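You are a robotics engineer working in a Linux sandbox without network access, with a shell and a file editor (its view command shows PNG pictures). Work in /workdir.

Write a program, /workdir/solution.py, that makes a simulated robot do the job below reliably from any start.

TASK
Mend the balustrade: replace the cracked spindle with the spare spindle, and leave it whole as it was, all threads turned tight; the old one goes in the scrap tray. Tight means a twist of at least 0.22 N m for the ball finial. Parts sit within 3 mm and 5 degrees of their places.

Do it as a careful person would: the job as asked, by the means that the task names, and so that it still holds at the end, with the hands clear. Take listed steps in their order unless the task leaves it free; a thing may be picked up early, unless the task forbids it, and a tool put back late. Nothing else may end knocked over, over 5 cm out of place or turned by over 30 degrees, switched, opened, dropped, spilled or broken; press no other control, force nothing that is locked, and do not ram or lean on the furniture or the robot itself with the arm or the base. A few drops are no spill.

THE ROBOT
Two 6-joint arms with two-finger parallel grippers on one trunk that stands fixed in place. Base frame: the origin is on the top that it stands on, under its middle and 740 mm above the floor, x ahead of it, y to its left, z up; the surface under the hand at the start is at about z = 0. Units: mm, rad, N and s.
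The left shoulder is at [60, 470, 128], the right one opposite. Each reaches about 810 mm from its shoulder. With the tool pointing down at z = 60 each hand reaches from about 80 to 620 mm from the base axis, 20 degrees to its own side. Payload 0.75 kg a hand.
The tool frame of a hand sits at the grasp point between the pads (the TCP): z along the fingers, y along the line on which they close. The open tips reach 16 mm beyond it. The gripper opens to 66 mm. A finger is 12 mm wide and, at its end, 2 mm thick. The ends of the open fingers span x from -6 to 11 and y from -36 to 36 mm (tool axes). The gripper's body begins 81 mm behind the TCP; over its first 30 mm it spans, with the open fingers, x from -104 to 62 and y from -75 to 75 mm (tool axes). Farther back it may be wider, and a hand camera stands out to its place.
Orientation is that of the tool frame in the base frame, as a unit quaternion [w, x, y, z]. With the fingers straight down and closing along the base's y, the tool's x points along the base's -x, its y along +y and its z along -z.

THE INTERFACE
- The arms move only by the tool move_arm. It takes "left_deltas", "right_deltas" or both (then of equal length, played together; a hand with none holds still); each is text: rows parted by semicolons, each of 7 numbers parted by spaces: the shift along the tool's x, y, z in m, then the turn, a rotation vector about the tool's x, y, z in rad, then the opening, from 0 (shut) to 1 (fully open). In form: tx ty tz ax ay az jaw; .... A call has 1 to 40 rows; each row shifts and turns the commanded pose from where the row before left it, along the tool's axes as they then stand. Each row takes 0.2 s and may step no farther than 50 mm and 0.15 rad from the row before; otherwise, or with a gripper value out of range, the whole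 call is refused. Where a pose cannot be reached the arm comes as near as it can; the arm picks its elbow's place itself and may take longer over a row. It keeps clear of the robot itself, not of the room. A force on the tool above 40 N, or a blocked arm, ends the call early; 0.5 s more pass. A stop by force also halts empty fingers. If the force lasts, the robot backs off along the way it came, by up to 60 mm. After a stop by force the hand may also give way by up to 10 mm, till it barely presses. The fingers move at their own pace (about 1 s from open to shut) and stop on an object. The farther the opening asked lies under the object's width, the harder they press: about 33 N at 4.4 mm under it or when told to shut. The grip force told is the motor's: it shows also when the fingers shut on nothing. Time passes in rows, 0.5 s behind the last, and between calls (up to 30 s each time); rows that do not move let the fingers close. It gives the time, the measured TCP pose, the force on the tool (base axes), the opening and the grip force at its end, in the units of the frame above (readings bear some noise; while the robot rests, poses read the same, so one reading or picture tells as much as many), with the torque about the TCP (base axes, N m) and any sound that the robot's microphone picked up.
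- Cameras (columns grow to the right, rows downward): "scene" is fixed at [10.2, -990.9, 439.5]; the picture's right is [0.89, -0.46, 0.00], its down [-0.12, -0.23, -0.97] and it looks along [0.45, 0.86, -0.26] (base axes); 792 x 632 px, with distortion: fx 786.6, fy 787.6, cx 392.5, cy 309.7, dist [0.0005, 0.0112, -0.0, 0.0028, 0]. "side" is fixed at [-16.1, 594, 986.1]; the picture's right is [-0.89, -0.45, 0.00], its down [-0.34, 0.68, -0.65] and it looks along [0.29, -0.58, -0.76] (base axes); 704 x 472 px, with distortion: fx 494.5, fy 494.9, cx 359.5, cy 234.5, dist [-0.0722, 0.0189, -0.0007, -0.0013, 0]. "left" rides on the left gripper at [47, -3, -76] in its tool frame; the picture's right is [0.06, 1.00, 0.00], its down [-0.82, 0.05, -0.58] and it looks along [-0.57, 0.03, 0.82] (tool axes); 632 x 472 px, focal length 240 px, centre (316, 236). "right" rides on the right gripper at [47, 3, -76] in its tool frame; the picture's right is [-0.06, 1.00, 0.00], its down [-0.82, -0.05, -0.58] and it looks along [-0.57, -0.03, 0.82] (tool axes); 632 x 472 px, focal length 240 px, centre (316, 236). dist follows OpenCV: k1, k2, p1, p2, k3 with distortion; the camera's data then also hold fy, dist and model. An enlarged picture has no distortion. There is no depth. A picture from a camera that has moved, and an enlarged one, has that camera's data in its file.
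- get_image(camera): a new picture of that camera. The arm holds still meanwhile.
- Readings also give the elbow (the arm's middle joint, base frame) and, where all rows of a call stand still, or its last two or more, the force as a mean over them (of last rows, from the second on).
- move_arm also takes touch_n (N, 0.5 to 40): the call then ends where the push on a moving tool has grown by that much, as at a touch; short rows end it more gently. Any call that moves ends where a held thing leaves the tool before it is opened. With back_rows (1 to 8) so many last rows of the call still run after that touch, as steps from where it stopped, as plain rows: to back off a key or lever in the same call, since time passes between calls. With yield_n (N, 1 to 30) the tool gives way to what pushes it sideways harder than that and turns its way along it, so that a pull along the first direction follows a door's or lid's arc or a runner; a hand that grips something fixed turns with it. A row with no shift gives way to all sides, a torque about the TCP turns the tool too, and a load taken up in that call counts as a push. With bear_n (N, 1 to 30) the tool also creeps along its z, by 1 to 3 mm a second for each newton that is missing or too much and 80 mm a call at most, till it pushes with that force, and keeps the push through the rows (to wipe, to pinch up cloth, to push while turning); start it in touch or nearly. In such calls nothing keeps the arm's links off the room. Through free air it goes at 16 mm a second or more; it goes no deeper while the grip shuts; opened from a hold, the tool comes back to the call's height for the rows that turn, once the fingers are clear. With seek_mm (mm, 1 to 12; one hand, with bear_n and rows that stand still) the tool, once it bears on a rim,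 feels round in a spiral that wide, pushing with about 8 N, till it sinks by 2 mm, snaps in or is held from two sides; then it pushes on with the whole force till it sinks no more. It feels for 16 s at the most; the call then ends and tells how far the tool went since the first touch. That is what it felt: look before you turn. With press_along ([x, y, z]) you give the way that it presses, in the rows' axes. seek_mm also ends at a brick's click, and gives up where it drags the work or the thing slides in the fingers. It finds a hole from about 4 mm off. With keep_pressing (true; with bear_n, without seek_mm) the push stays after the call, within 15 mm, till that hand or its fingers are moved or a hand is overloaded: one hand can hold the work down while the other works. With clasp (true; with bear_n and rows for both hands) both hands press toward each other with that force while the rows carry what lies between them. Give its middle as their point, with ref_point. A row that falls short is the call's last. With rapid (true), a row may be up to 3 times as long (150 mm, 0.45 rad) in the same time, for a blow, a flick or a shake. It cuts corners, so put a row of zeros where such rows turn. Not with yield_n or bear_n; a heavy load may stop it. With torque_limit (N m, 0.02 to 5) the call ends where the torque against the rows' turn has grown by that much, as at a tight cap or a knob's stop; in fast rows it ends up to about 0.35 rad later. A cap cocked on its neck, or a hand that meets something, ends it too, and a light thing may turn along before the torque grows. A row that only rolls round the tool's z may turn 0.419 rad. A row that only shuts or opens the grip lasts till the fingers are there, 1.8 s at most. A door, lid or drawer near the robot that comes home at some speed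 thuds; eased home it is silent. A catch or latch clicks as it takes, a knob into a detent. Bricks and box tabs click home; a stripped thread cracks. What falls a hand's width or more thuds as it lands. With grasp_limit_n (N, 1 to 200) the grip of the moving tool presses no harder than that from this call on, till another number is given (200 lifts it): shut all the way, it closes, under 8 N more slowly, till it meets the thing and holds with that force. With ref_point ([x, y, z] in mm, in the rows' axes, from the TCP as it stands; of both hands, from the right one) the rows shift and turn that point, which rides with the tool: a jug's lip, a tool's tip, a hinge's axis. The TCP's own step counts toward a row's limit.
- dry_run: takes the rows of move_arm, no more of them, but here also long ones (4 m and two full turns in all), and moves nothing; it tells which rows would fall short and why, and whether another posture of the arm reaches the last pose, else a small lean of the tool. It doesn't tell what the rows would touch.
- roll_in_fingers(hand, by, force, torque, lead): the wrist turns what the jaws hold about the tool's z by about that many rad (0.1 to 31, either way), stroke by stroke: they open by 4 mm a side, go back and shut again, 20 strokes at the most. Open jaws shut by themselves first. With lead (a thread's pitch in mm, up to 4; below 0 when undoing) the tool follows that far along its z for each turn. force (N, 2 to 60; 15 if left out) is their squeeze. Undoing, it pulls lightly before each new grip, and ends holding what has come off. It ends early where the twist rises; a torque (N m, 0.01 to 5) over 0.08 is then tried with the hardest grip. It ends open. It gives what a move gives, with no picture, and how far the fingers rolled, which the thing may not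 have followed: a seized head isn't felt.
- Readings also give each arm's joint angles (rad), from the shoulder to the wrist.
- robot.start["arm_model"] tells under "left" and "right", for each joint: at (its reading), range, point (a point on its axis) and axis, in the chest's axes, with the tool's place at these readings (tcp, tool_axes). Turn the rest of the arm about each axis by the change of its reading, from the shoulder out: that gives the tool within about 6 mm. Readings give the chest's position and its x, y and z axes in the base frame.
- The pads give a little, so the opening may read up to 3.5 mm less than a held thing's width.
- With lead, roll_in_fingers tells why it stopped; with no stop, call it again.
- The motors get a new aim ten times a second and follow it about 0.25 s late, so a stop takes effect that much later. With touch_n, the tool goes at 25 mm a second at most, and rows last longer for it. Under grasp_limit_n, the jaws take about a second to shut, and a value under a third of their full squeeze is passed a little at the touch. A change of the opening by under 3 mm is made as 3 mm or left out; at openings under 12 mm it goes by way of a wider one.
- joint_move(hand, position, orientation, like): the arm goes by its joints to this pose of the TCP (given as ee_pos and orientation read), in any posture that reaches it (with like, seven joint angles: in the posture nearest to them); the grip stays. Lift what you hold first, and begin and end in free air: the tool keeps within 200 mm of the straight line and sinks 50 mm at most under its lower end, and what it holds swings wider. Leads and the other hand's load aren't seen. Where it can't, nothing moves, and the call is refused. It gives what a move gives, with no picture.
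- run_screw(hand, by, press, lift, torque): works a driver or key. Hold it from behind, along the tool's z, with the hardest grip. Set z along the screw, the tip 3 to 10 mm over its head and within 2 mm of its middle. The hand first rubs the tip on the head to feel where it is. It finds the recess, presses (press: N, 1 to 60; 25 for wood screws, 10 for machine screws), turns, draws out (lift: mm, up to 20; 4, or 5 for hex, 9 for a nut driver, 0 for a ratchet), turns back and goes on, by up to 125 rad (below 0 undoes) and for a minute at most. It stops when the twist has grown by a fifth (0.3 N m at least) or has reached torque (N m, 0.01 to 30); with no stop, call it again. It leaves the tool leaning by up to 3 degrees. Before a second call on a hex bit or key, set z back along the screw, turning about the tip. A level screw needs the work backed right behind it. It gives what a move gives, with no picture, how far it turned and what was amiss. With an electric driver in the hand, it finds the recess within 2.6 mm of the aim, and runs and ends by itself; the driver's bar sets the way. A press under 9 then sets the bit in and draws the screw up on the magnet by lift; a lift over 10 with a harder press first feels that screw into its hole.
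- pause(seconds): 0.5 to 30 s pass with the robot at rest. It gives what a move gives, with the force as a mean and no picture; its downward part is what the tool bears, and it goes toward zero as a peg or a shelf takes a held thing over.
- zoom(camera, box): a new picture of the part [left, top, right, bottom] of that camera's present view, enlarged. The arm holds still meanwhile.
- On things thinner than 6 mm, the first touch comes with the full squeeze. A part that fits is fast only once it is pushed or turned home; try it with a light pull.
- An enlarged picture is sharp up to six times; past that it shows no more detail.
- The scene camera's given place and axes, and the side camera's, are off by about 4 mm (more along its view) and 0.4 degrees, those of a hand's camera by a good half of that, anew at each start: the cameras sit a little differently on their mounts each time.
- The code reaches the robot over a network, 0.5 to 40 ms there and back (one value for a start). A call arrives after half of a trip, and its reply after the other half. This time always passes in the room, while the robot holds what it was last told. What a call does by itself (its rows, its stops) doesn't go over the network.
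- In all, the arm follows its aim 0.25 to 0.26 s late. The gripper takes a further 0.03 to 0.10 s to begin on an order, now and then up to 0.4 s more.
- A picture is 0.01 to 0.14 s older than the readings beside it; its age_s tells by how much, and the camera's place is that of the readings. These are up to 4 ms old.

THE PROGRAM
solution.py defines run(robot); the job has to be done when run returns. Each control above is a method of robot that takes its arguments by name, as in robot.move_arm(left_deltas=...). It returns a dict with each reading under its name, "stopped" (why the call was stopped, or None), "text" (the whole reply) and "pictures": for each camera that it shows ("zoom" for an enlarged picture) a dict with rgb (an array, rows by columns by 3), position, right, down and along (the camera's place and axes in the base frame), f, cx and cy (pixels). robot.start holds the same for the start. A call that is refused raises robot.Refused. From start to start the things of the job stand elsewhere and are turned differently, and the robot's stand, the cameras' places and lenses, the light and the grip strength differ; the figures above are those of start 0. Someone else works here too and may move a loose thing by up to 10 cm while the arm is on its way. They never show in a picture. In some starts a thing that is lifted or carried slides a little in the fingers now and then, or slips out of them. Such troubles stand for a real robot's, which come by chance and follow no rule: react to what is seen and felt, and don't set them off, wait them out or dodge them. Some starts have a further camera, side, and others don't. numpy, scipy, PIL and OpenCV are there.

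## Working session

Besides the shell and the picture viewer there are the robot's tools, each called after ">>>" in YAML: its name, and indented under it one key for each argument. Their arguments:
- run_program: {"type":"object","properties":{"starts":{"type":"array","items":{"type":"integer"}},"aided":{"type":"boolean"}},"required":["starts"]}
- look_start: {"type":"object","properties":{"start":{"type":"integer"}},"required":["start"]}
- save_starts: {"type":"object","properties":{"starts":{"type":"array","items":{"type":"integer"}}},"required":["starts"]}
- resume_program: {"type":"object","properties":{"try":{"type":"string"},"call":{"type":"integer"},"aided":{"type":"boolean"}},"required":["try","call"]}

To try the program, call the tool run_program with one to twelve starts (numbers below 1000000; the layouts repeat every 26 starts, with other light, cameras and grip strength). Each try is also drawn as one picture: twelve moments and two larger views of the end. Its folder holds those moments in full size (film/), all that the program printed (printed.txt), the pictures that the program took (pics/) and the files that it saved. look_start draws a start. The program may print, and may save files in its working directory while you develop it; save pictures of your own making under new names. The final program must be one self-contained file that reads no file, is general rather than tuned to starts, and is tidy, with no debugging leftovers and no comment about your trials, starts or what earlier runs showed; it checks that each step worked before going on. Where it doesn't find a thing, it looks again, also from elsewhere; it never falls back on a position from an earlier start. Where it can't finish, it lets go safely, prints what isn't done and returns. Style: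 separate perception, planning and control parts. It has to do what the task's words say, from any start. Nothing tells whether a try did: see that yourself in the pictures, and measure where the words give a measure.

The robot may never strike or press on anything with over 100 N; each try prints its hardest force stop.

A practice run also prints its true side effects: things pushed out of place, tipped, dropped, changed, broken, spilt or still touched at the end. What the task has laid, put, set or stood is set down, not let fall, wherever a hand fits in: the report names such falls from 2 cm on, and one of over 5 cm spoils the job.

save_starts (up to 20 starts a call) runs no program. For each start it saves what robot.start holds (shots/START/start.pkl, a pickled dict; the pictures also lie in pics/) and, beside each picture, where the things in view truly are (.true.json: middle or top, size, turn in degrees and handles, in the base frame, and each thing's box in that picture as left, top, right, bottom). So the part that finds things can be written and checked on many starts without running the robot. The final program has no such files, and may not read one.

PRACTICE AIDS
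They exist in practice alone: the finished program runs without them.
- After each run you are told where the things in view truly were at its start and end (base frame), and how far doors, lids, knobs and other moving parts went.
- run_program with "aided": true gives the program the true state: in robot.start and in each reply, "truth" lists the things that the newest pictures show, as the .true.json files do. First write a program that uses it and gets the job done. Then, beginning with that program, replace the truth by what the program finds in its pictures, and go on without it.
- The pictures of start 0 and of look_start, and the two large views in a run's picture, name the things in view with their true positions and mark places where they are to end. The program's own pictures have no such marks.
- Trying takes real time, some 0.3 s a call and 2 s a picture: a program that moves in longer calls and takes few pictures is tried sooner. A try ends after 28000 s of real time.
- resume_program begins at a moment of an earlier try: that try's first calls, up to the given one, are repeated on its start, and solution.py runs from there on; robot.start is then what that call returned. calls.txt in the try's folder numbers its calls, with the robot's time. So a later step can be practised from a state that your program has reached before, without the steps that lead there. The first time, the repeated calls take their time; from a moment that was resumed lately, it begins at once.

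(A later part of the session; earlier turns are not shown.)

View /workdir/pics/a.png

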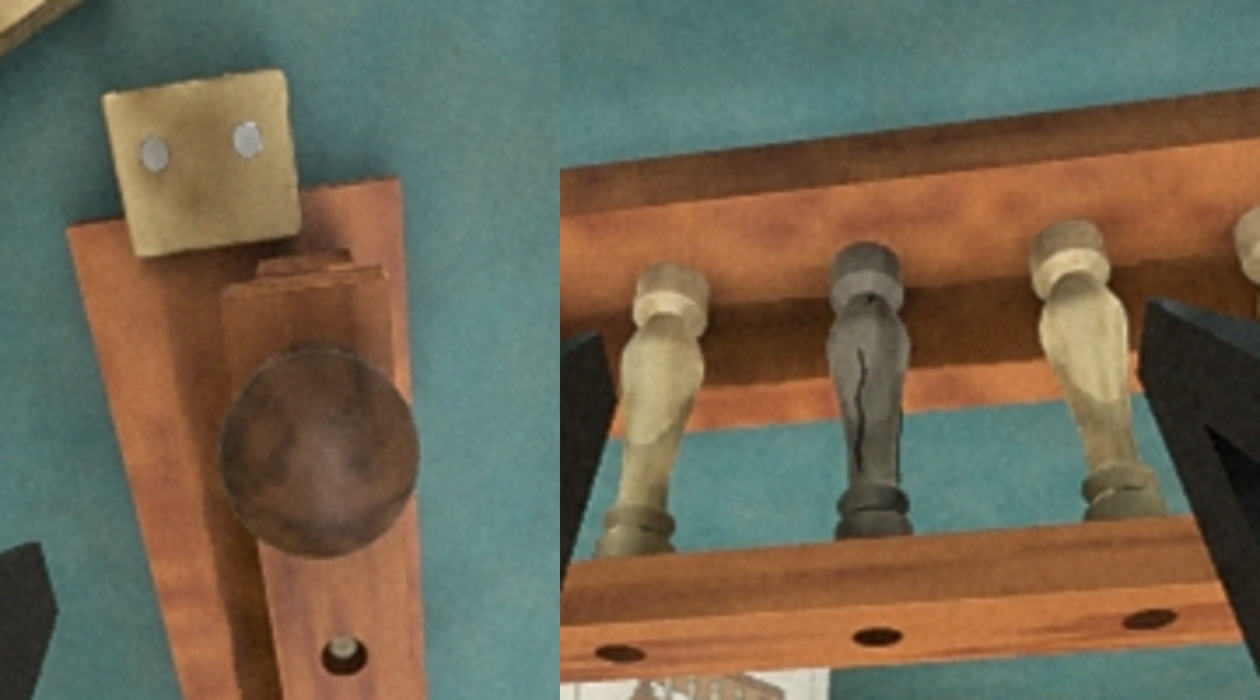

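```bash
cd /workdir; cat > meas.py <<'E'
import json, numpy as np
def cam(f):
    j=json.load(open(f)); R=np.c_[j['right'],j['down'],j['along']]; return j,R,np.array(j['position'])
def hit(f,uv,ax,val):
    j,R,c=cam(f); d=R@[(uv[0]-j['cx'])/j['f'],(uv[1]-j['cy'])/j['f'],1]; return np.round(c+d*(val-c[ax])/d[ax],1)
f='runs/003_start0/pics/003_zoom.json'
for n,uv,z in [('base near-left top',(375,552),22),('base near-left bot',(376,595),0),('base near-right top',(580,503),22),('base far-left top',(167,288),22),('far-left bot',(169,321),0),('rail near-left top',(386,288),138),('rail near-right top',(459,275),138),('rail far-left',(182,99),138),('cleat bot-l',(461,607),0),('cleat bot-r',(567,582),0),('post bot l',(393,524),22),('post bot r',(452,510),22)]:
    print(n,hit(f,uv,2,z)-[285,-100,0])
for n,uv,y in [('cleat top-l',(459,540),-100-205),('cleat top-r',(568,515),-305),('post block top',(392,465),-245-14),('upper block bot',(389,368),-259),('collar top',(403,250),-245),('ball c',(402,208),-245)]:
    print(n,hit(f,uv,1,y)-[285,-100,0])
E
python3 meas.py
python3 - <<'E'
import json, numpy as np, cv2
j=json.load(open('/workdir/runs/003_start0/pics/004_zoom.json')); R=np.c_[j['right'],j['down'],j['along']]; c=np.array(j['position'])
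im=cv2.imread('/workdir/runs/003_start0/pics/004_zoom.png')[...,::-1].astype(float)
# rectified view of the plane through the spare's axis
ax=np.array([375,-353,0.]); v=ax-c; v[2]=0; v/=np.linalg.norm(v); s=np.array([v[1],-v[0],0])
zz,ss=np.mgrid[145:10:-0.125,-20:20:0.125]
P=ax+ss[...,None]*s+zz[...,None]*[0,0,1]; Q=(P-c)@R
u=(Q[...,0]/Q[...,2]*j['f']+j['cx']).astype('f4'); w=(Q[...,1]/Q[...,2]*j['f']+j['cy']).astype('f4')
o=cv2.remap(im.astype('f4'),u,w,cv2.INTER_CUBIC).clip(0,255).astype('u1')[...,::-1].copy()
for z in range(10,146,5):
    y=int((145-z)*8); cv2.line(o,(0,y),(40,y),(255,255,255),1); cv2.putText(o,str(z),(42,y+4),0,0.4,(255,255,255),1)
cv2.imwrite('/workdir/pics/a.png',o)
m=(o[...,2].astype(int)-o[...,1]>-5); m[:,:70]=0
for z in np.arange(145,40,-2):
    r=np.nonzero(m[int((145-z)*8)])[0]
    if len(r): print(z,(r.max()-r.min()+1)/16,(r.max()+r.min())/16-20,end=' | ')
E
```

```text
base near-left top [ -26.7 -170.5   22. ]
base near-left bot [ -26.4 -168.6    0. ]
base near-right top [  72.4 -171.3   22. ]
base far-left top [-27.6 185.   22. ]
far-left bot [-27.2 187.3   0. ]
rail near-left top [ -12.7 -157.5  138. ]
rail near-right top [  21.1 -157.6  138. ]
rail far-left [-12.6 180.9 138. ]
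cleat bot-l [   3.  -195.2    0. ]
cleat bot-r [  53.  -197.5    0. ]
post bot l [ -10.8 -150.3   22. ]
post bot r [  17.7 -150.4   22. ]
cleat top-l [  -1.1 -205.    38.1]
cleat top-r [  50.3 -205.    37.2]
post block top [ -13.4 -159.    55.5]
upper block bot [ -13.2 -159.   101.5]
collar top [   0.2 -145.   149.1]
ball c [   0.3 -145.   168.4]
141 2.625 0.0625 | 139 4.0625 0.0 | 137 5.0 -0.0625 | 135 5.0625 0.0 | 133 5.0 -0.0625 | 131 8.125 0.0625 | 129 9.5625 0.0 | 127 9.5 0.0625 | 125 9.5 -0.0625 | 123 9.5 -0.0625 | 121 9.4375 0.0 | 119 9.4375 0.0 | 117 8.875 0.0625 | 115 7.3125 0.125 | 113 8.625 0.0625 | 111 8.9375 0.0 | 109 8.0625 -0.125 | 107 6.1875 0.0 | 105 5.9375 0.0 | 103 5.9375 0.0 | 101 6.0 0.0625 | 99 6.0 0.0625 | 97 6.0 0.0625 | 95 6.125 0.0625 | 93 6.4375 0.125 | 91 6.75 0.0625 | 89 7.0625 0.125 | 87 7.3125 0.125 | 85 7.625 0.0625 | 83 7.9375 0.125 | 81 8.25 0.0625 | 79 8.5 0.1875 | 77 8.8125 0.125 | 75 9.1875 0.125 | 73 9.5 0.1875 | 71 9.75 0.0625 | 69 10.0625 0.125 | 67 10.4375 0.25 | 65 10.75 0.1875 | 63 11.0 0.1875 | 61 11.1875 0.125 | 59 11.125 0.0625 | 57 10.6875 0.125 | 55 10.0 0.1875 | 53 9.3125 0.125 | 51 9.625 -0.8125 | 49 11.4375 0.125 | 47 13.5625 2.25 | 45 15.625 4.3125 | 43 15.625 4.3125 | 41 15.625 4.3125 | 
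```

View /workdir/pics/a.png

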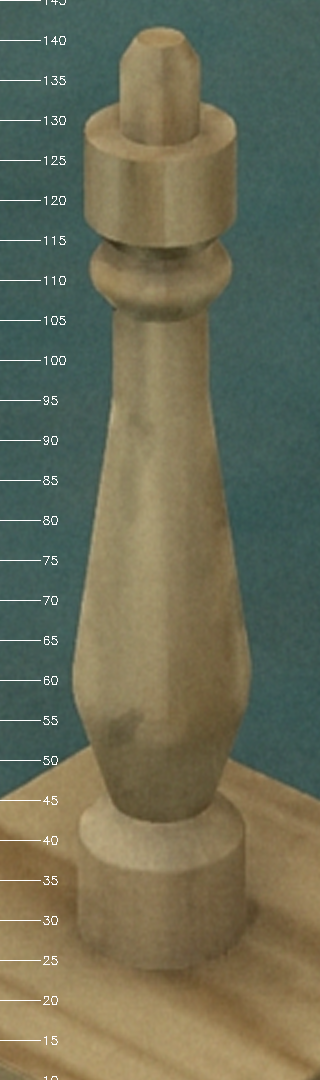

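```bash
mkdir -p /workdir/src; cd /workdir; cat > src/a_geom.py <<'E'
"""Mend the balustrade: swap the cracked spindle for the spare one.

The file has four parts: geometry, perception, planning and control, followed by the job itself.
Lengths are in mm and poses are 4 x 4 matrices in the robot's base frame unless stated otherwise.
"""
import numpy as np
import cv2
from scipy.optimize import least_squares
from scipy.spatial.transform import Rotation

# ======================================================================================
# Geometry
# ======================================================================================

UP = np.array([0.0, 0.0, 1.0])
DEG = np.pi / 180


def unit(v):
    v = np.asarray(v, float)
    return v / np.maximum(np.linalg.norm(v, axis=-1, keepdims=True), 1e-12)


def rot(vector):
    return cv2.Rodrigues(np.asarray(vector, float))[0]


def rot_z(angle):
    return rot([0, 0, angle])


def rotvec(matrix):
    return Rotation.from_matrix(matrix).as_rotvec()


def frame(position=(0, 0, 0), axes=None):
    pose = np.eye(4)
    pose[:3, 3] = position
    if axes is not None:
        pose[:3, :3] = axes
    return pose


def inverse(pose):
    return frame(-pose[:3, :3].T @ pose[:3, 3], pose[:3, :3].T)


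def apply(pose, points):
    return np.asarray(points, float) @ pose[:3, :3].T + pose[:3, 3]


def nudged(pose, step):
    """The pose shifted by step[:3] and turned about its origin by step[3:], in outer axes."""
    return frame(pose[:3, 3] + step[:3], rot(step[3:]) @ pose[:3, :3])


def shifted(pose, shift):
    return frame(pose[:3, 3] + shift, pose[:3, :3])


def difference(pose, other):
    """The step for which nudged(other, step) is pose."""
    return np.r_[pose[:3, 3] - other[:3, 3], rotvec(pose[:3, :3] @ other[:3, :3].T)]


def spread(shift, turn_degrees):
    """Six standard deviations of a pose."""
    return np.r_[np.broadcast_to(shift, 3), np.broadcast_to(turn_degrees, 3) * DEG]


def heading(pose):
    return np.arctan2(pose[1, 0], pose[0, 0])


def tilt(pose):
    return np.arccos(np.clip(pose[2, 2], -1, 1))


def wrapped(angle, period=2 * np.pi):
    return (angle + period / 2) % period - period / 2


def turning(start, end):
    """The least rotation that takes one direction to another."""
    start, end = unit(start), unit(end)
    axis = np.cross(start, end)
    if np.linalg.norm(axis) < 1e-9:
        return np.eye(3) if start @ end > 0 else rot(np.pi * unit(np.cross(start, [0.6, 0.8, 0.0])))
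    return rot(unit(axis) * np.arctan2(np.linalg.norm(axis), start @ end))

E
cat > vis0.py <<'E'
exec(open('/workdir/src/a_geom.py').read())
class Box:
    def __init__(s,c,size,mat): s.c=np.array(c,float); s.h=np.array(size,float)/2; s.mat=mat
    def hit(s,o,d):
        with np.errstate(divide='ignore',invalid='ignore'):
            a=(s.c-s.h-o)/d; b=(s.c+s.h-o)/d
        n=np.minimum(a,b).max(1); f=np.maximum(a,b).min(1)
        return np.where((n<f)&(n>0),n,np.inf)
    def outline(s,eye,step):
        P=[];T=[];O=[]
        for k in range(3):
            i,j=(k+1)%3,(k+2)%3
            for a in(-1,1):
                for b in(-1,1):
                    fa=a*(eye[i]-s.c[i])>s.h[i]; fb=b*(eye[j]-s.c[j])>s.h[j]
                    if fa==fb: continue
                    n=max(2,int(2*s.h[k]/step)); p=np.tile(s.c,(n,1)); p[:,i]+=a*s.h[i]; p[:,j]+=b*s.h[j]; p[:,k]+=((np.arange(n)+.5)/n*2-1)*(s.h[k]-1)
                    o=np.zeros(3); o[i]=a;o[j]=b
                    P.append(p);T.append(np.tile(np.eye(3)[k],(n,1)));O.append(np.tile(o,(n,1)))
        return np.vstack(P),np.vstack(T),np.vstack(O)
E
python3 - <<'E'
import pickle, numpy as np, cv2
log=pickle.load(open('/workdir/runs/004_start0/log.pkl','rb'))
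im=log[2][2]['rgb']
np.set_printoptions(linewidth=200)
print(im[150,250:268].T); print(im[84:100,262].T); print(im[150,335:350].T)
d=pickle.load(open('/workdir/shots/3/start.pkl','rb')); im=d['pictures']['right']['rgb']; print(im[150:172,430].T)
d=pickle.load(open('/workdir/shots/4/start.pkl','rb')); im=d['pictures']['right']['rgb']; print(im[150:172,430].T)
E
```

```text
[[ 80  79  76  80  80  78  76  78  81  93 129 154 163 163 169 175 174 176]
 [104 101 101 106 105 102 103 101  97  89  95 101 100  97 105 110 108 110]
 [ 98  97  94  99  99  97  96  93  87  74  74  70  65  61  67  72  69  70]]
[[129 112  96  84  74  68  63  53  52  53  48  48  46  46  43  44]
 [117 103  91  81  71  66  63  58  60  64  62  63  62  63  62  60]
 [ 85  74  66  57  50  48  50  49  52  56  54  58  59  58  57  56]]
[[ 78  87  93  96  97 100  99 125 181 197 185 172 132 104  98]
 [ 59  64  70  72  72  74  71  87 133 139 128 131 118 115 124]
 [ 45  49  53  54  55  58  51  63 101 103  93 104 101 108 121]]
[[166 164 166 170 168 167 166 165 165 158 146 134 113  89  75  71  70  70  75  71  75  74]
 [104 103 105 109 107 104 102 104 103  97  89  91  94  91  95  99  99 100 105 102 103 103]
 [ 62  59  60  63  60  59  59  60  61  58  57  63  74  81  88  91  91  93  97  94  95  94]]
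[[209 208 205 203 206 206 197 150 112 104 102 101 102 104 105 104 105 105 104 105 107 106]
 [128 127 124 122 124 127 135 125 125 134 135 136 137 139 140 140 141 142 140 142 143 142]
 [ 77  77  73  72  73  77  93  97 109 122 124 125 126 127 128 128 128 130 128 129 130 129]]
```

```bash
cd /workdir; python3 - <<'E'
from PIL import Image, ImageDraw
import numpy as np
im=Image.new('RGB',(1896,1000))
for k,(f,box) in enumerate([('shots/12/pics/000_left.png',(0,150,316,472)),('runs/004_start0/pics/094_left.png',(100,150,416,472))]):
    a=np.array(Image.open(f).convert('RGB').crop(box).resize((948,966),Image.BICUBIC)).astype(float)
    a=Image.fromarray((255*(a/255)**0.5).astype('u1')); d=ImageDraw.Draw(a)
    for x in range(box[0],box[2],20): d.text(((x-box[0])*3,0),'|%d'%x,fill=(255,0,0))
    for y in range(160,472,20): d.text((0,(y-150)*3-5),'- %d'%y,fill=(255,0,0))
    im.paste(a,(948*k,0))
im.save('pics/a.png')
E
```

```text
(no output)
```

View /workdir/pics/a.png

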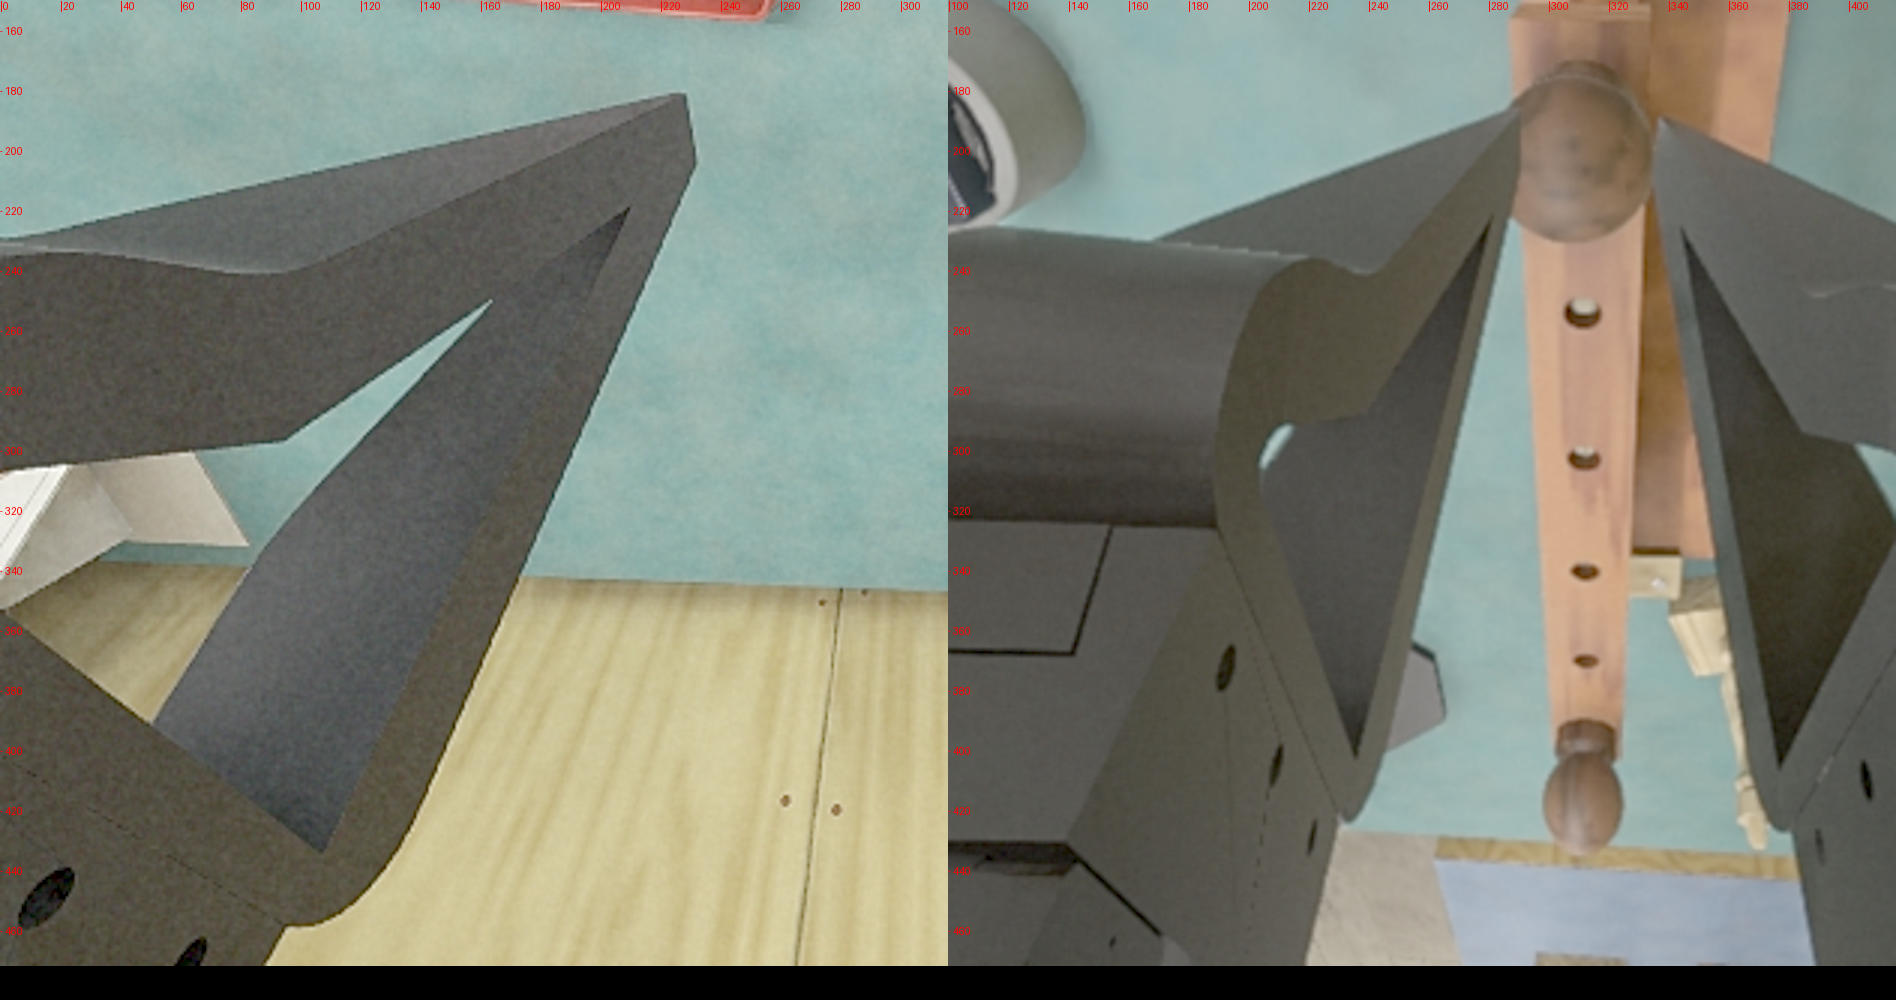

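```bash
cd /workdir; cat > src/b_edges.py <<'E'

# ======================================================================================
# Perception: fitting outlines of known solids to the edges in a picture
# ======================================================================================


class Box:
    """A box along the axes of its body."""

    def __init__(self, centre, size, stuff, trusted=True):
        self.centre, self.half = np.array(centre, float), np.array(size, float) / 2
        self.stuff, self.trusted = stuff, trusted

    def hull(self):
        signs = np.array([[a, b, c] for a in (-1, 1) for b in (-1, 1) for c in (-1, 1)])
        return self.centre + signs * self.half

    def hit(self, eye, rays):
        rays = np.where(np.abs(rays) < 1e-9, 1e-9, rays)
        a, b = (self.centre - self.half - eye) / rays, (self.centre + self.half - eye) / rays
        near, far = np.minimum(a, b).max(1), np.maximum(a, b).min(1)
        return np.where((near < far) & (near > 0), near, np.inf)

    def outline(self, eye, step):
        """Points on the silhouette seen from the eye, with their outward normals."""
        points, normals = [np.zeros((0, 3))], [np.zeros((0, 3))]
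        offset = eye - self.centre
        for k in range(3):
            i, j = (k + 1) % 3, (k + 2) % 3
            for a, b in ((-1, -1), (-1, 1), (1, -1), (1, 1)):
                if (a * offset[i] > self.half[i]) == (b * offset[j] > self.half[j]):
                    continue
                out = np.zeros(3)
                out[i], out[j] = a, b
                along = np.outer(spaced(step - self.half[k], self.half[k] - step, step), np.eye(3)[k])
                points.append(self.centre + out * self.half + along)
                normal = unit(np.cross(np.eye(3)[k], offset - out * self.half))
                normals.append(np.tile(normal * np.sign(normal @ out), (len(along), 1)))
        return np.vstack(points), np.vstack(normals)


class Ball:
    def __init__(self, centre, radius, stuff, trusted=True):
        self.centre, self.radius = np.array(centre, float), radius
        self.stuff, self.trusted = stuff, trusted

    def hull(self):
        around = ring(np.linspace(0, 2 * np.pi, 12, endpoint=False))
        return self.centre + self.radius * np.vstack(
            [around * np.cos(a) + UP * np.sin(a) for a in np.linspace(-1.5, 1.5, 7)])

    def hit(self, eye, rays):
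        middle = rays @ (self.centre - eye)
        square = self.radius ** 2 - np.sum((self.centre - eye) ** 2) + middle ** 2
        return np.where((square > 0) & (middle > 0), middle - np.sqrt(np.abs(square)), np.inf)

    def outline(self, eye, step):
        offset = eye - self.centre
        share = min(self.radius / np.linalg.norm(offset), 0.99)
        around = ring(spaced(0, 2 * np.pi, step / self.radius)) @ turning(UP, offset).T
        normals = share * unit(offset) + np.sqrt(1 - share ** 2) * around
        return self.centre + self.radius * normals, normals


class Lathe:
    """A solid turned about an upright axis of its body; the profile lists (height, radius)."""

    def __init__(self, centre, profile, stuff, trusted=True):
        self.centre = np.array(centre, float)
        self.profile = np.array([(profile[0][0], 0), *profile, (profile[-1][0], 0)], float)
        self.stuff, self.trusted = stuff, trusted

    def hull(self):
        around = ring(np.linspace(0, 2 * np.pi, 12, endpoint=False))
        return self.centre + np.vstack([around * r + UP * z for z, r in self.profile[1:-1]])

    def hit(self, eye, rays):
        eye = eye - self.centre
        nearest = np.full(len(rays), np.inf)
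        level = np.maximum(np.sum(rays[:, :2] ** 2, 1), 1e-12)
        miss = (rays[:, 0] * eye[1] - rays[:, 1] * eye[0]) ** 2 / level
        close = miss < self.profile[:, 1].max() ** 2
        rays, found = rays[close], nearest[close]
        with np.errstate(divide='ignore', invalid='ignore'):
            for (z0, r0), (z1, r1) in zip(self.profile, self.profile[1:]):
                if z0 == z1:
                    t = (z0 - eye[2]) / rays[:, 2]
                    r = np.linalg.norm(eye[:2] + t[:, None] * rays[:, :2], axis=1)
                    found = np.where((t > 0) & (t < found) & ((r - r0) * (r - r1) <= 0), t, found)
                    continue
                slope = (r1 - r0) / (z1 - z0)
                r = r0 + slope * (eye[2] - z0)
                a = level[close] - (slope * rays[:, 2]) ** 2
                b = rays[:, :2] @ eye[:2] - r * slope * rays[:, 2]
                root = np.sqrt(b * b - a * (eye[:2] @ eye[:2] - r * r))
                for t in ((-b - root) / a, (-b + root) / a):
                    z = eye[2] + t * rays[:, 2]
                    found = np.where((t > 0) & (t < found) & (z >= z0) & (z <= z1), t, found)
        nearest[close] = found
        return nearest

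    def outline(self, eye, step):
        eye = eye - self.centre
        run = np.diff(self.profile, axis=0)
        faces = unit(np.c_[run[:, 0], -run[:, 1]])
        away, bearing = max(np.hypot(*eye[:2]), 1e-6), np.arctan2(eye[1], eye[0])
        points, normals = [np.zeros((0, 3))], [np.zeros((0, 3))]
        for k, (z, r) in enumerate(self.profile[:-1]):
            out, up = faces[k]
            cosine = (r - up * (eye[2] - z) / out) / away if out > 1e-6 else 2
            if abs(cosine) < 1:
                zr = self.profile[k] + np.outer(spaced(0, 1, step / np.linalg.norm(run[k])), run[k])
                for radial in ring(bearing + np.array([-1, 1]) * np.arccos(cosine)):
                    points.append(np.outer(zr[:, 1], radial) + np.outer(zr[:, 0], UP))
                    normals.append(np.tile(out * radial + up * UP, (len(zr), 1)))
            if k and faces[k - 1, 0] * up - faces[k - 1, 1] * out > 0:
                radial = ring(spaced(0, 2 * np.pi, step / r))
                rim = r * radial + z * UP
                sides = [face[0] * radial + face[1] * UP for face in faces[k - 1:k + 1]]
                facing = [np.sum(side * (eye - rim), 1) for side in sides]
                normal = unit(sides[0] * np.abs(facing[1])[:, None] + sides[1] * np.abs(facing[0])[:, None])
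                points.append(rim[facing[0] * facing[1] < 0])
                normals.append(normal[facing[0] * facing[1] < 0])
        return self.centre + np.vstack(points), np.vstack(normals)


class Hole:
    """The mouth of an upright bore, seen from above."""
    stuff = 'hole'

    def __init__(self, centre, radius, trusted=True):
        self.centre, self.radius, self.trusted = np.array(centre, float), radius, trusted

    def hull(self):
        return self.centre + self.radius * ring(np.linspace(0, 2 * np.pi, 12, endpoint=False))

    def hit(self, eye, rays):
        t = (self.centre[2] + 0.05 - eye[2]) / np.minimum(rays[:, 2], -1e-9)
        inside = np.linalg.norm(eye[:2] + t[:, None] * rays[:, :2] - self.centre[:2], axis=1) < self.radius
        return np.where(inside & (t > 0), t, np.inf)

    def outline(self, eye, step):
        radial = ring(spaced(0, 2 * np.pi, 0.7 * step / self.radius))
        points = self.centre + self.radius * radial
        normals = unit(np.cross(np.cross(UP, radial), eye - points))
        return points, normals * np.sign(np.sum(normals * radial, 1))[:, None]


def ring(angles):
    return np.c_[np.cos(angles), np.sin(angles), np.zeros(len(angles))]


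def spaced(low, high, step):
    count = max(1, int(round((high - low) / step)))
    return low + (np.arange(count) + 0.5) * (high - low) / count


class Body:
    """Shapes that move as one. Only the outline of a measured body is matched to a picture."""

    def __init__(self, shapes, pose, measured=True):
        self.shapes, self.pose, self.measured = shapes, pose, measured


class View:
    """A picture, free of distortion, with its pinhole model."""

    def __init__(self, picture):
        rgb = np.ascontiguousarray(picture['rgb'], np.uint8)
        self.f, self.centre = float(picture['f']), np.array([picture['cx'], picture['cy']]) - 0.5
        if picture.get('dist') is not None:
            lens = np.array([[self.f, 0, self.centre[0]], [0, picture.get('fy', self.f), self.centre[1]], [0, 0, 1]])
            ideal = lens.copy()
            ideal[1, 1] = self.f
            rgb = cv2.undistort(rgb, lens, np.asarray(picture['dist'], float), None, ideal)
        self.rgb = rgb.astype(np.float32)
        self.size = np.array(rgb.shape[1::-1])
        axes = np.c_[picture['right'], picture['down'], picture['along']]
        self.told = frame(picture['position'], Rotation.from_matrix(axes).as_matrix())
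        self.blind = np.zeros(rgb.shape[:2], np.uint8)

    def project(self, camera, points):
        local = apply(inverse(camera), points)
        return self.centre + self.f * local[..., :2] / np.maximum(local[..., 2:], 1.0)

    def rays(self, camera, pixels):
        flat = (np.atleast_2d(pixels) - self.centre) / self.f
        return unit(np.c_[flat, np.ones(len(flat))]) @ camera[:3, :3].T

    def on_level(self, camera, pixels, height):
        """Where the rays of these pixels meet a level plane."""
        rays = self.rays(camera, pixels)
        return camera[:3, 3] + rays * ((height - camera[2, 3]) / np.minimum(rays[:, 2:], -0.05))

    def sees(self, pixels, margin=3):
        inside = np.all((pixels >= margin) & (pixels <= self.size - 1 - margin), axis=-1)
        spot = np.clip(np.round(pixels), 0, self.size - 1).astype(int)
        return inside & (self.blind[spot[..., 1], spot[..., 0]] == 0)

    def colours(self, pixels):
        flat = np.asarray(pixels, np.float32).reshape(len(pixels), -1, 2)
        found = cv2.remap(self.rgb, flat, None, cv2.INTER_LINEAR, borderMode=cv2.BORDER_REPLICATE)
        return found.reshape(np.shape(pixels)[:-1] + (3,))

    def silhouette(self, camera, bodies, scale=1.0):
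        mask = np.zeros(np.round(self.size[::-1] * scale).astype(int), np.uint8)
        for body in bodies:
            for shape in body.shapes:
                pixels = (self.project(camera, apply(body.pose, shape.hull())) + 0.5) * scale - 0.5
                corners = np.round(np.clip(pixels, -1e4, 1e4) * 8).astype(np.int32)
                cv2.fillConvexPoly(mask, cv2.convexHull(corners), 1, shift=3)
        return mask


def tones(rgb):
    """Warmth (log red over green), blueness (log blue over green) and log brightness."""
    logs = np.log(np.maximum(rgb, 0) + 6)
    return np.stack([logs[..., 0] - logs[..., 1], logs[..., 2] - logs[..., 1], logs.mean(-1)], -1)


# For (inside, outside): weights on the tones, scaled so that a clear edge makes a step of about 1.
CONTRASTS = {
    ('wood', 'table'): (1.4, 0, 0),
    ('dark', 'table'): (1.6, 0, 0),
    ('pale', 'table'): (1.3, -1.3, 0),
    ('grey', 'table'): (2.0, 0, -0.7),
    ('red', 'table'): (0.9, 0, 0),
    ('pale', 'wood'): (-2.6, 0, 0.4),
    ('grey', 'wood'): (-2.5, 0, 0),
    ('dark', 'wood'): (-1.0, 0, -1.3),
    ('hole', 'wood'): (0, 0, -1.3),
    ('pale', 'red'): (-1.4, 0, 0),
    ('grey', 'red'): (-1.2, 0, 0),
}
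CONTRASTS.update({(b, a): tuple(-w for w in weights) for (a, b), weights in list(CONTRASTS.items())
                  if (b, a) not in CONTRASTS and a != 'hole'})


def first_hits(eye, rays, bodies):
    """For each ray, the distance to the first surface and what that surface is made of."""
    depth, stuff = np.full(len(rays), np.inf), np.full(len(rays), 'table', dtype='U6')
    for body in bodies:
        local_eye, local_rays = apply(inverse(body.pose), eye), rays @ body.pose[:3, :3]
        for shape in body.shapes:
            distance = shape.hit(local_eye, local_rays)
            stuff[distance < depth] = shape.stuff
            depth = np.minimum(depth, distance)
    return depth, stuff


def expected_edges(view, camera, bodies, spacing=3.0):
    """The outline points that should show: body index, body point, pixel, pixel normal, contrast."""
    eye, parts = camera[:3, 3], []
    for index, body in enumerate(bodies):
        local_eye = apply(inverse(body.pose), eye)
        for shape in body.shapes if body.measured else ():
            if shape.trusted:
                step = max(spacing * np.linalg.norm(local_eye - shape.centre) / view.f, 0.5)
                points, normals = shape.outline(local_eye, step)
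                parts.append((np.full(len(points), index), points, apply(body.pose, points),
                              normals @ body.pose[:3, :3].T, np.full(len(points), shape.stuff, dtype='U6')))
    owner, local, points, normals, stuff = (np.concatenate(column) for column in zip(*parts))
    pixels = view.project(camera, points)
    keep = view.sees(pixels) & ((points - eye) @ camera[:3, 2] > 10)
    owner, local, points, stuff, pixels = owner[keep], local[keep], points[keep], stuff[keep], pixels[keep]
    across = unit((normals[keep] @ camera[:3, :3])[:, :2])
    probes = np.concatenate([pixels + across * offset for offset in (-3, -0.4, 0.4, 3)])
    depth, met = (column.reshape(4, -1) for column in first_hits(eye, view.rays(camera, probes), bodies))
    distance = np.linalg.norm(points - eye, axis=1)
    weights = np.array([CONTRASTS.get(pair, (0, 0, 0)) for pair in zip(stuff, met[2])]).reshape(-1, 3)
    keep = ((met[0] == stuff) & (met[1] == stuff) & (met[2] == met[3]) & weights.any(1)
            & (depth[2] > distance - 3) & (depth[1] > distance - 25))
    return owner[keep], local[keep], pixels[keep], across[keep], weights[keep]


def find_edges(view, pixels, across, weights, reach):
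    """Along each normal, the offset in pixels of the best matching edge, and its strength."""
    if not len(pixels):
        return np.zeros(0), np.zeros(0)
    offsets = np.arange(-reach - 4, reach + 5.0)
    line = pixels[:, None] + offsets[None, :, None] * across[:, None]
    aside = across[:, None, ::-1] * [1, -1]
    colours = sum(view.colours(line + aside * side) for side in (-1, 0, 1)) / 3
    feature = np.sum(tones(colours) * weights[:, None], -1)
    count = 2 * reach + 1
    step = sum(feature[:, 4 - k:4 - k + count] - feature[:, 4 + k:4 + k + count] for k in (1, 2, 3)) / 3
    seen = view.sees(line, 0)
    step = np.where(seen[:, 1:1 + count] & seen[:, 7:7 + count], step, 0)
    rows = np.arange(len(pixels))
    peak = (step >= np.c_[step[:, :1] + 1, step[:, :-1]]) & (step >= np.c_[step[:, 1:], step[:, -1:] + 1])
    score = np.where(peak, np.minimum(step, 0.8), 0) * np.exp(-0.5 * (offsets[4:-4] / reach) ** 2)
    best = score.argmax(1)
    strength = np.where(score[rows, best] > 0, step[rows, best], 0)
    window = colours[rows[:, None], best[:, None] + np.arange(1, 8)]
    change = window[:, 0] - window[:, -1]
    inside = np.sum((window[:, 1:-1] - window[:, -1:]) * change[:, None], -1) / (np.sum(change ** 2, -1)[:, None] + 1)
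    return offsets[best + 4] + np.clip(np.clip(inside, 0, 1).sum(1) - 2.5, -1.5, 1.5), strength


class Fit:
    """Parameters in units of their prior spread, with the evidence that backs them."""

    def __init__(self, values, covariance, matched, expected):
        self.values, self.covariance, self.matched, self.expected = values, covariance, matched, expected
        self.share = matched / max(expected, 1)


def fit_outlines(views, layout, count, reaches=(10, 6, 3, 3), start=None, edges=expected_edges):
    """Fit parameters with a unit normal prior. layout(values) gives (camera poses, bodies)."""
    values = np.zeros(count) if start is None else np.array(start, float)
    matched, expected, information = 0, 0, np.eye(count)
    for reach in reaches:
        cameras, bodies = layout(values)
        sights = []
        for view, camera in zip(views, cameras):
            owner, local, pixels, across, weights = edges(view, camera, bodies)
            offset, strength = find_edges(view, pixels, across, weights, reach)
            sights.append((owner, local, pixels + across * offset[:, None], across, strength))
        clear = np.concatenate([sight[4] for sight in sights]) > 0.3

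        def misses(trial):
            trial_cameras, trial_bodies = layout(trial)
            poses = np.array([body.pose for body in trial_bodies])
            found = []
            for view, camera, (owner, local, target, across, _) in zip(views, trial_cameras, sights):
                points = np.einsum('nij,nj->ni', poses[owner, :3, :3], local) + poses[owner, :3, 3]
                found.append(np.sum((view.project(camera, points) - target) * across, 1))
            return np.concatenate(found)

        miss = misses(values)
        slopes = np.array([(misses(values + 0.01 * axis) - miss) / 0.01 for axis in np.eye(count)]).T
        step, noise = np.zeros(count), max(1.0, reach / 3)
        for width in np.geomspace(reach, max(0.7, reach / 6), 6):
            weight = clear / (1 + ((miss + slopes @ step) / width) ** 2) ** 2 / noise ** 2
            information = slopes.T @ (slopes * weight[:, None]) + np.eye(count)
            step = -np.linalg.solve(information, slopes.T @ (weight * miss) + values)
        values = values + step
        matched, expected = int(np.sum(clear & (np.abs(miss + slopes @ step) < 1.2))), len(miss)
    return Fit(values, np.linalg.inv(information), matched, expected)

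E
cat > dev.py <<'E'
import glob, pickle, json, sys, time
for _f in sorted(glob.glob('/workdir/src/[a-y]_*.py')): exec(compile(open(_f).read(),_f,'exec'))
np.set_printoptions(linewidth=200,suppress=True,precision=2)
def draw(view,camera,bodies,scale=2,edges=None,reach=3,box=None):
    im=cv2.resize(view.rgb.clip(0,255).astype('u1')[...,::-1].copy(),None,fx=scale,fy=scale,interpolation=cv2.INTER_CUBIC)
    bl=cv2.resize(view.blind,None,fx=scale,fy=scale,interpolation=cv2.INTER_NEAREST)>0
    im[bl]=(im[bl]*0.7+np.array([60,0,0])).astype('u1')
    o,l,p,a,w=(edges or expected_edges)(view,camera,bodies)
    off,st=find_edges(view,p,a,w,reach)
    for q,f,s in zip(p,off,st):
        c=(0,255,0) if s>0.3 and abs(f)<1.2 else (0,0,255) if s>0.3 else (255,0,255)
        cv2.circle(im,tuple(np.round(((q+.5)*scale-.5)*8).astype(int)),8,c,-1,cv2.LINE_AA,3)
    if box is not None: im=im[int(box[1]*scale):int(box[3]*scale),int(box[0]*scale):int(box[2]*scale)]
    return im
def tile(ims,cols,out='/workdir/pics/a.png'):
    h=max(i.shape[0] for i in ims); w=max(i.shape[1] for i in ims); rows=(len(ims)+cols-1)//cols
    o=np.zeros((h*rows,w*cols,3),'u1')
    for k,i in enumerate(ims): o[k//cols*h:k//cols*h+i.shape[0],k%cols*w:k%cols*w+i.shape[1]]=i
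    cv2.imwrite(out,o)
def rpose(r,h):
    q=r[h+'_orientation']; return frame(r[h+'_ee_pos'],Rotation.from_quat([q[1],q[2],q[3],q[0]]).as_matrix())
def loadpic(f):
    j=json.load(open(f[:-4]+'.json')); j['rgb']=cv2.imread(f)[...,::-1]; return j
E
cat > t1.py <<'E'
from dev import *
# nominal mounts and finger points
M={}
for h in ('left','right'):
    X=[]
    for s in range(40):
        d=pickle.load(open(f'shots/{s}/start.pkl','rb')); X.append(inverse(rpose(d,h))@View(d['pictures'][h]).told)
    X=np.array(X); M[h]=frame(X[:,:3,3].mean(0),Rotation.from_matrix(X[:,:3,:3]).mean().as_matrix())
    print(h,np.round(M[h],4).tolist(),X[:,:3,3].std(0), np.std([difference(x,M[h])[3:] for x in X],0)/DEG, rotvec(M[h][:3,:3]).tolist())
pickle.dump(M,open('mounts.pkl','wb'))
log=pickle.load(open('runs/004_start0/log.pkl','rb'))
for h,r,p in log: print(h,difference(inverse(rpose(r,h))@View(p).told,M[h])*[1,1,1,57,57,57],r[h+'_finger_gap'])
v=View(log[-1][2])
def onp(uv,y):
    r=v.rays(M['left'],np.array(uv,float))[0]; c=M['left'][:3,3]; return c+r*(y-c[1])/r[1]
for uv in [(228,181),(232,205),(140,415),(120,450),(95,459),(95,240),(20,233)]: print(uv,onp(uv,-33))
E
python3 t1.py
```

```text
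left [[0.0599, -0.8165, -0.5742, 47.4019], [0.9982, 0.049, 0.0345, -2.8342], [-0.0, -0.5753, 0.818, -76.7537], [0.0, 0.0, 0.0, 1.0]] [1.07 1.08 0.25] [0.06 0.07 0.07] [-0.49035311296954953, -0.46180850232953724, 1.4594314792432383]
right [[-0.0601, -0.8166, -0.574, 47.0801], [0.9982, -0.0493, -0.0344, 2.9108], [-0.0002, -0.575, 0.8181, -76.4982], [0.0, 0.0, 0.0, 1.0]] [0.34 0.33 0.16] [0.06 0.06 0.06] [-0.46910209151788607, -0.4979358240831412, 1.5747947909806754]
right [-0.24 -0.11 -0.07 -0.03 -0.03  0.  ] 66.0
right [-0.42 -0.16 -0.03 -0.1  -0.05 -0.04] 66.0
right [ 0.08 -0.52  0.14  0.08 -0.09 -0.04] 66.0
right [ 0.37 -0.15  0.07  0.04 -0.06 -0.02] 66.0
right [-0.32 -0.29  0.12 -0.02 -0.04  0.05] 66.0
right [-0.3   0.27  0.09  0.02  0.02  0.07] 66.0
right [-0.34  0.05 -0.15 -0.08  0.03  0.05] 66.0
right [ 0.23 -0.35  0.19  0.   -0.11  0.02] 66.0
right [ 0.1  -0.66  0.19 -0.09 -0.02  0.  ] 66.0
right [-0.39 -0.09  0.15 -0.05 -0.06 -0.  ] 66.0
right [-0.38  0.02 -0.33 -0.03  0.04 -0.  ] 66.0
right [-0.69  0.03  0.03  0.01 -0.06  0.05] 66.0
left [-1.37  0.71  0.37  0.04 -0.06  0.04] 66.0
left [-1.34  1.47 -0.02  0.02  0.05  0.09] 66.0
left [ 0.87  0.71 -0.11 -0.09  0.12  0.09] 66.0
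left [ 1.02  0.35  0.03 -0.11  0.1   0.13] 33.0
left [ 1.    0.46  0.06 -0.08  0.1   0.13] 20.1
left [ 0.91  0.76 -0.04 -0.06  0.11  0.13] 0.0
(228, 181) [ 11.12 -33.     7.13]
(232, 205) [  1.05 -33.     7.35]
(140, 415) [ -8.81 -33.   -59.07]
(120, 450) [ -8.08 -33.   -64.34]
(95, 459) [ -2.64 -33.   -66.63]
(95, 240) [ 25.38 -33.   -49.19]
(20, 233) [ 31.29 -33.   -55.99]
```

```bash
cd /workdir; cat > t2.py <<'E'
from dev import *
d=pickle.load(open('shots/0/start.pkl','rb'))
log=pickle.load(open('runs/004_start0/log.pkl','rb'))
def fk(m,q):
    T=frame([0,0,128])
    for a,p,dq in zip(m['axis'],m['point'],np.array(q)-m['at']):
        R=rot(unit(a)*dq); T=T@frame(p-R@p,R)
    return T@frame(m['tcp'],Rotation.from_matrix(np.array(m['tool_axes']).T).as_matrix())
for h,r,p in log:
    F=fk(d['arm_model'][h],r[h+'_joint angles'])
    print(h,difference(rpose(r,h),F)*[1,1,1,57,57,57], difference(View(p).told,F@pickle.load(open('mounts.pkl','rb'))[h])*[1,1,1,57,57,57])
np.set_printoptions(precision=3)
for h in ('left','right'):
  m=d['arm_model'][h]; print(h,fk(m,np.zeros(7)))
  T=frame([0,0,128])
  for a,p,dq in zip(m['axis'],m['point'],-np.array(m['at'])):
    print('   ',apply(T,p),T[:3,:3]@a)
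    R=rot(unit(a)*dq); T=T@frame(p-R@p,R)
E
python3 t2.py
```

```text
right [-0.09  0.01 -0.21 -0.07  0.01  0.04] [ 0.17 -0.04 -0.12 -0.05 -0.02  0.04]
right [-0.08  0.08 -0.3  -0.09  0.06  0.04] [ 0.41 -0.01 -0.24  0.01  0.01  0.08]
right [-0.21 -0.02  0.17 -0.03  0.06 -0.03] [ 0.35 -0.06  0.05  0.06 -0.03  0.02]
right [-0.16  0.05  0.57  0.05 -0.07 -0.02] [ 0.13 -0.09  0.53  0.12 -0.04  0.01]
right [ 0.21 -0.1  -0.07 -0.04 -0.05  0.02] [ 0.57  0.07 -0.19  0.01 -0.05 -0.02]
right [ 0.06 -0.25  0.23  0.   -0.05  0.08] [ 0.31 -0.42  0.13  0.02 -0.03  0.01]
right [-0.05  0.03  0.03 -0.1  -0.05  0.13] [ 0.22  0.1   0.14 -0.02 -0.02  0.08]
right [ 0.18  0.05  0.38 -0.06 -0.06 -0.01] [ 0.44 -0.11  0.23  0.06 -0.06 -0.03]
right [ 0.16 -0.05  0.65  0.11 -0.15 -0.01] [ 0.59 -0.3   0.36  0.13 -0.07 -0.02]
right [ 0.27 -0.21  0.16 -0.04 -0.01  0.02] [ 0.65 -0.26 -0.    0.01 -0.06  0.03]
right [-0.02 -0.29 -0.11 -0.02 -0.03 -0.01] [ 0.33 -0.23  0.2   0.01  0.02 -0.01]
right [ 0.09 -0.48  0.06 -0.03 -0.01  0.08] [ 0.74 -0.52  0.26 -0.02 -0.06  0.04]
left [ 0.24  0.1  -0.33 -0.01  0.08 -0.03] [ 1.74  0.84 -0.6  -0.04  0.01 -0.07]
left [-0.46 -0.42  0.05 -0.01 -0.03  0.02] [ 0.84  1.06  0.1  -0.04  0.02 -0.07]
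left [ 0.43  0.48 -0.25  0.03  0.07  0.15] [ 1.12  1.3  -0.08  0.15 -0.01  0.06]
left [-0.16 -0.06  0.11 -0.02  0.07  0.05] [ 0.25  0.98  0.1   0.08 -0.03 -0.09]
left [-0.21  0.01 -0.06  0.05  0.07  0.05] [ 0.31  0.94 -0.05  0.15  0.   -0.09]
left [-0.32 -0.04  0.23 -0.05  0.02  0.04] [ 0.43  0.93  0.26  0.06 -0.03 -0.09]
left [[  1.      0.001  -0.001 119.371]
 [ -0.001   1.      0.    469.987]
 [  0.001  -0.      1.    927.749]
 [  0.      0.      0.      1.   ]]
    [ 60. 470.  80.] [ 0.  0. -1.]
    [ 60. 470. 128.] [0. 1. 0.]
    [ 60. 470. 128.] [0. 0. 0.]
    [119.533 469.978 428.006] [ 0.  1. -0.]
    [119.473 470.017 628.026] [ 0.  0. -1.]
    [119.491 470.036 728.02 ] [ 0.  1. -0.]
    [119.445 470.015 832.735] [ 0. -0. -1.]
right [[   1.      -0.001   -0.001  119.583]
 [   0.001    1.       0.    -470.031]
 [   0.001   -0.       1.     927.783]
 [   0.       0.       0.       1.   ]]
    [  60. -470.   80.] [0. 0. 1.]
    [  60. -470.  128.] [-0.  1.  0.]
    [  60. -470.  128.] [0. 0. 0.]
    [ 119.555 -469.993  427.996] [-0.  1. -0.]
    [ 119.584 -469.967  628.015] [0. 0. 1.]
    [ 119.551 -469.954  728.041] [-0.  1.  0.]
    [ 119.613 -470.023  832.764] [ 0. -0.  1.]
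```

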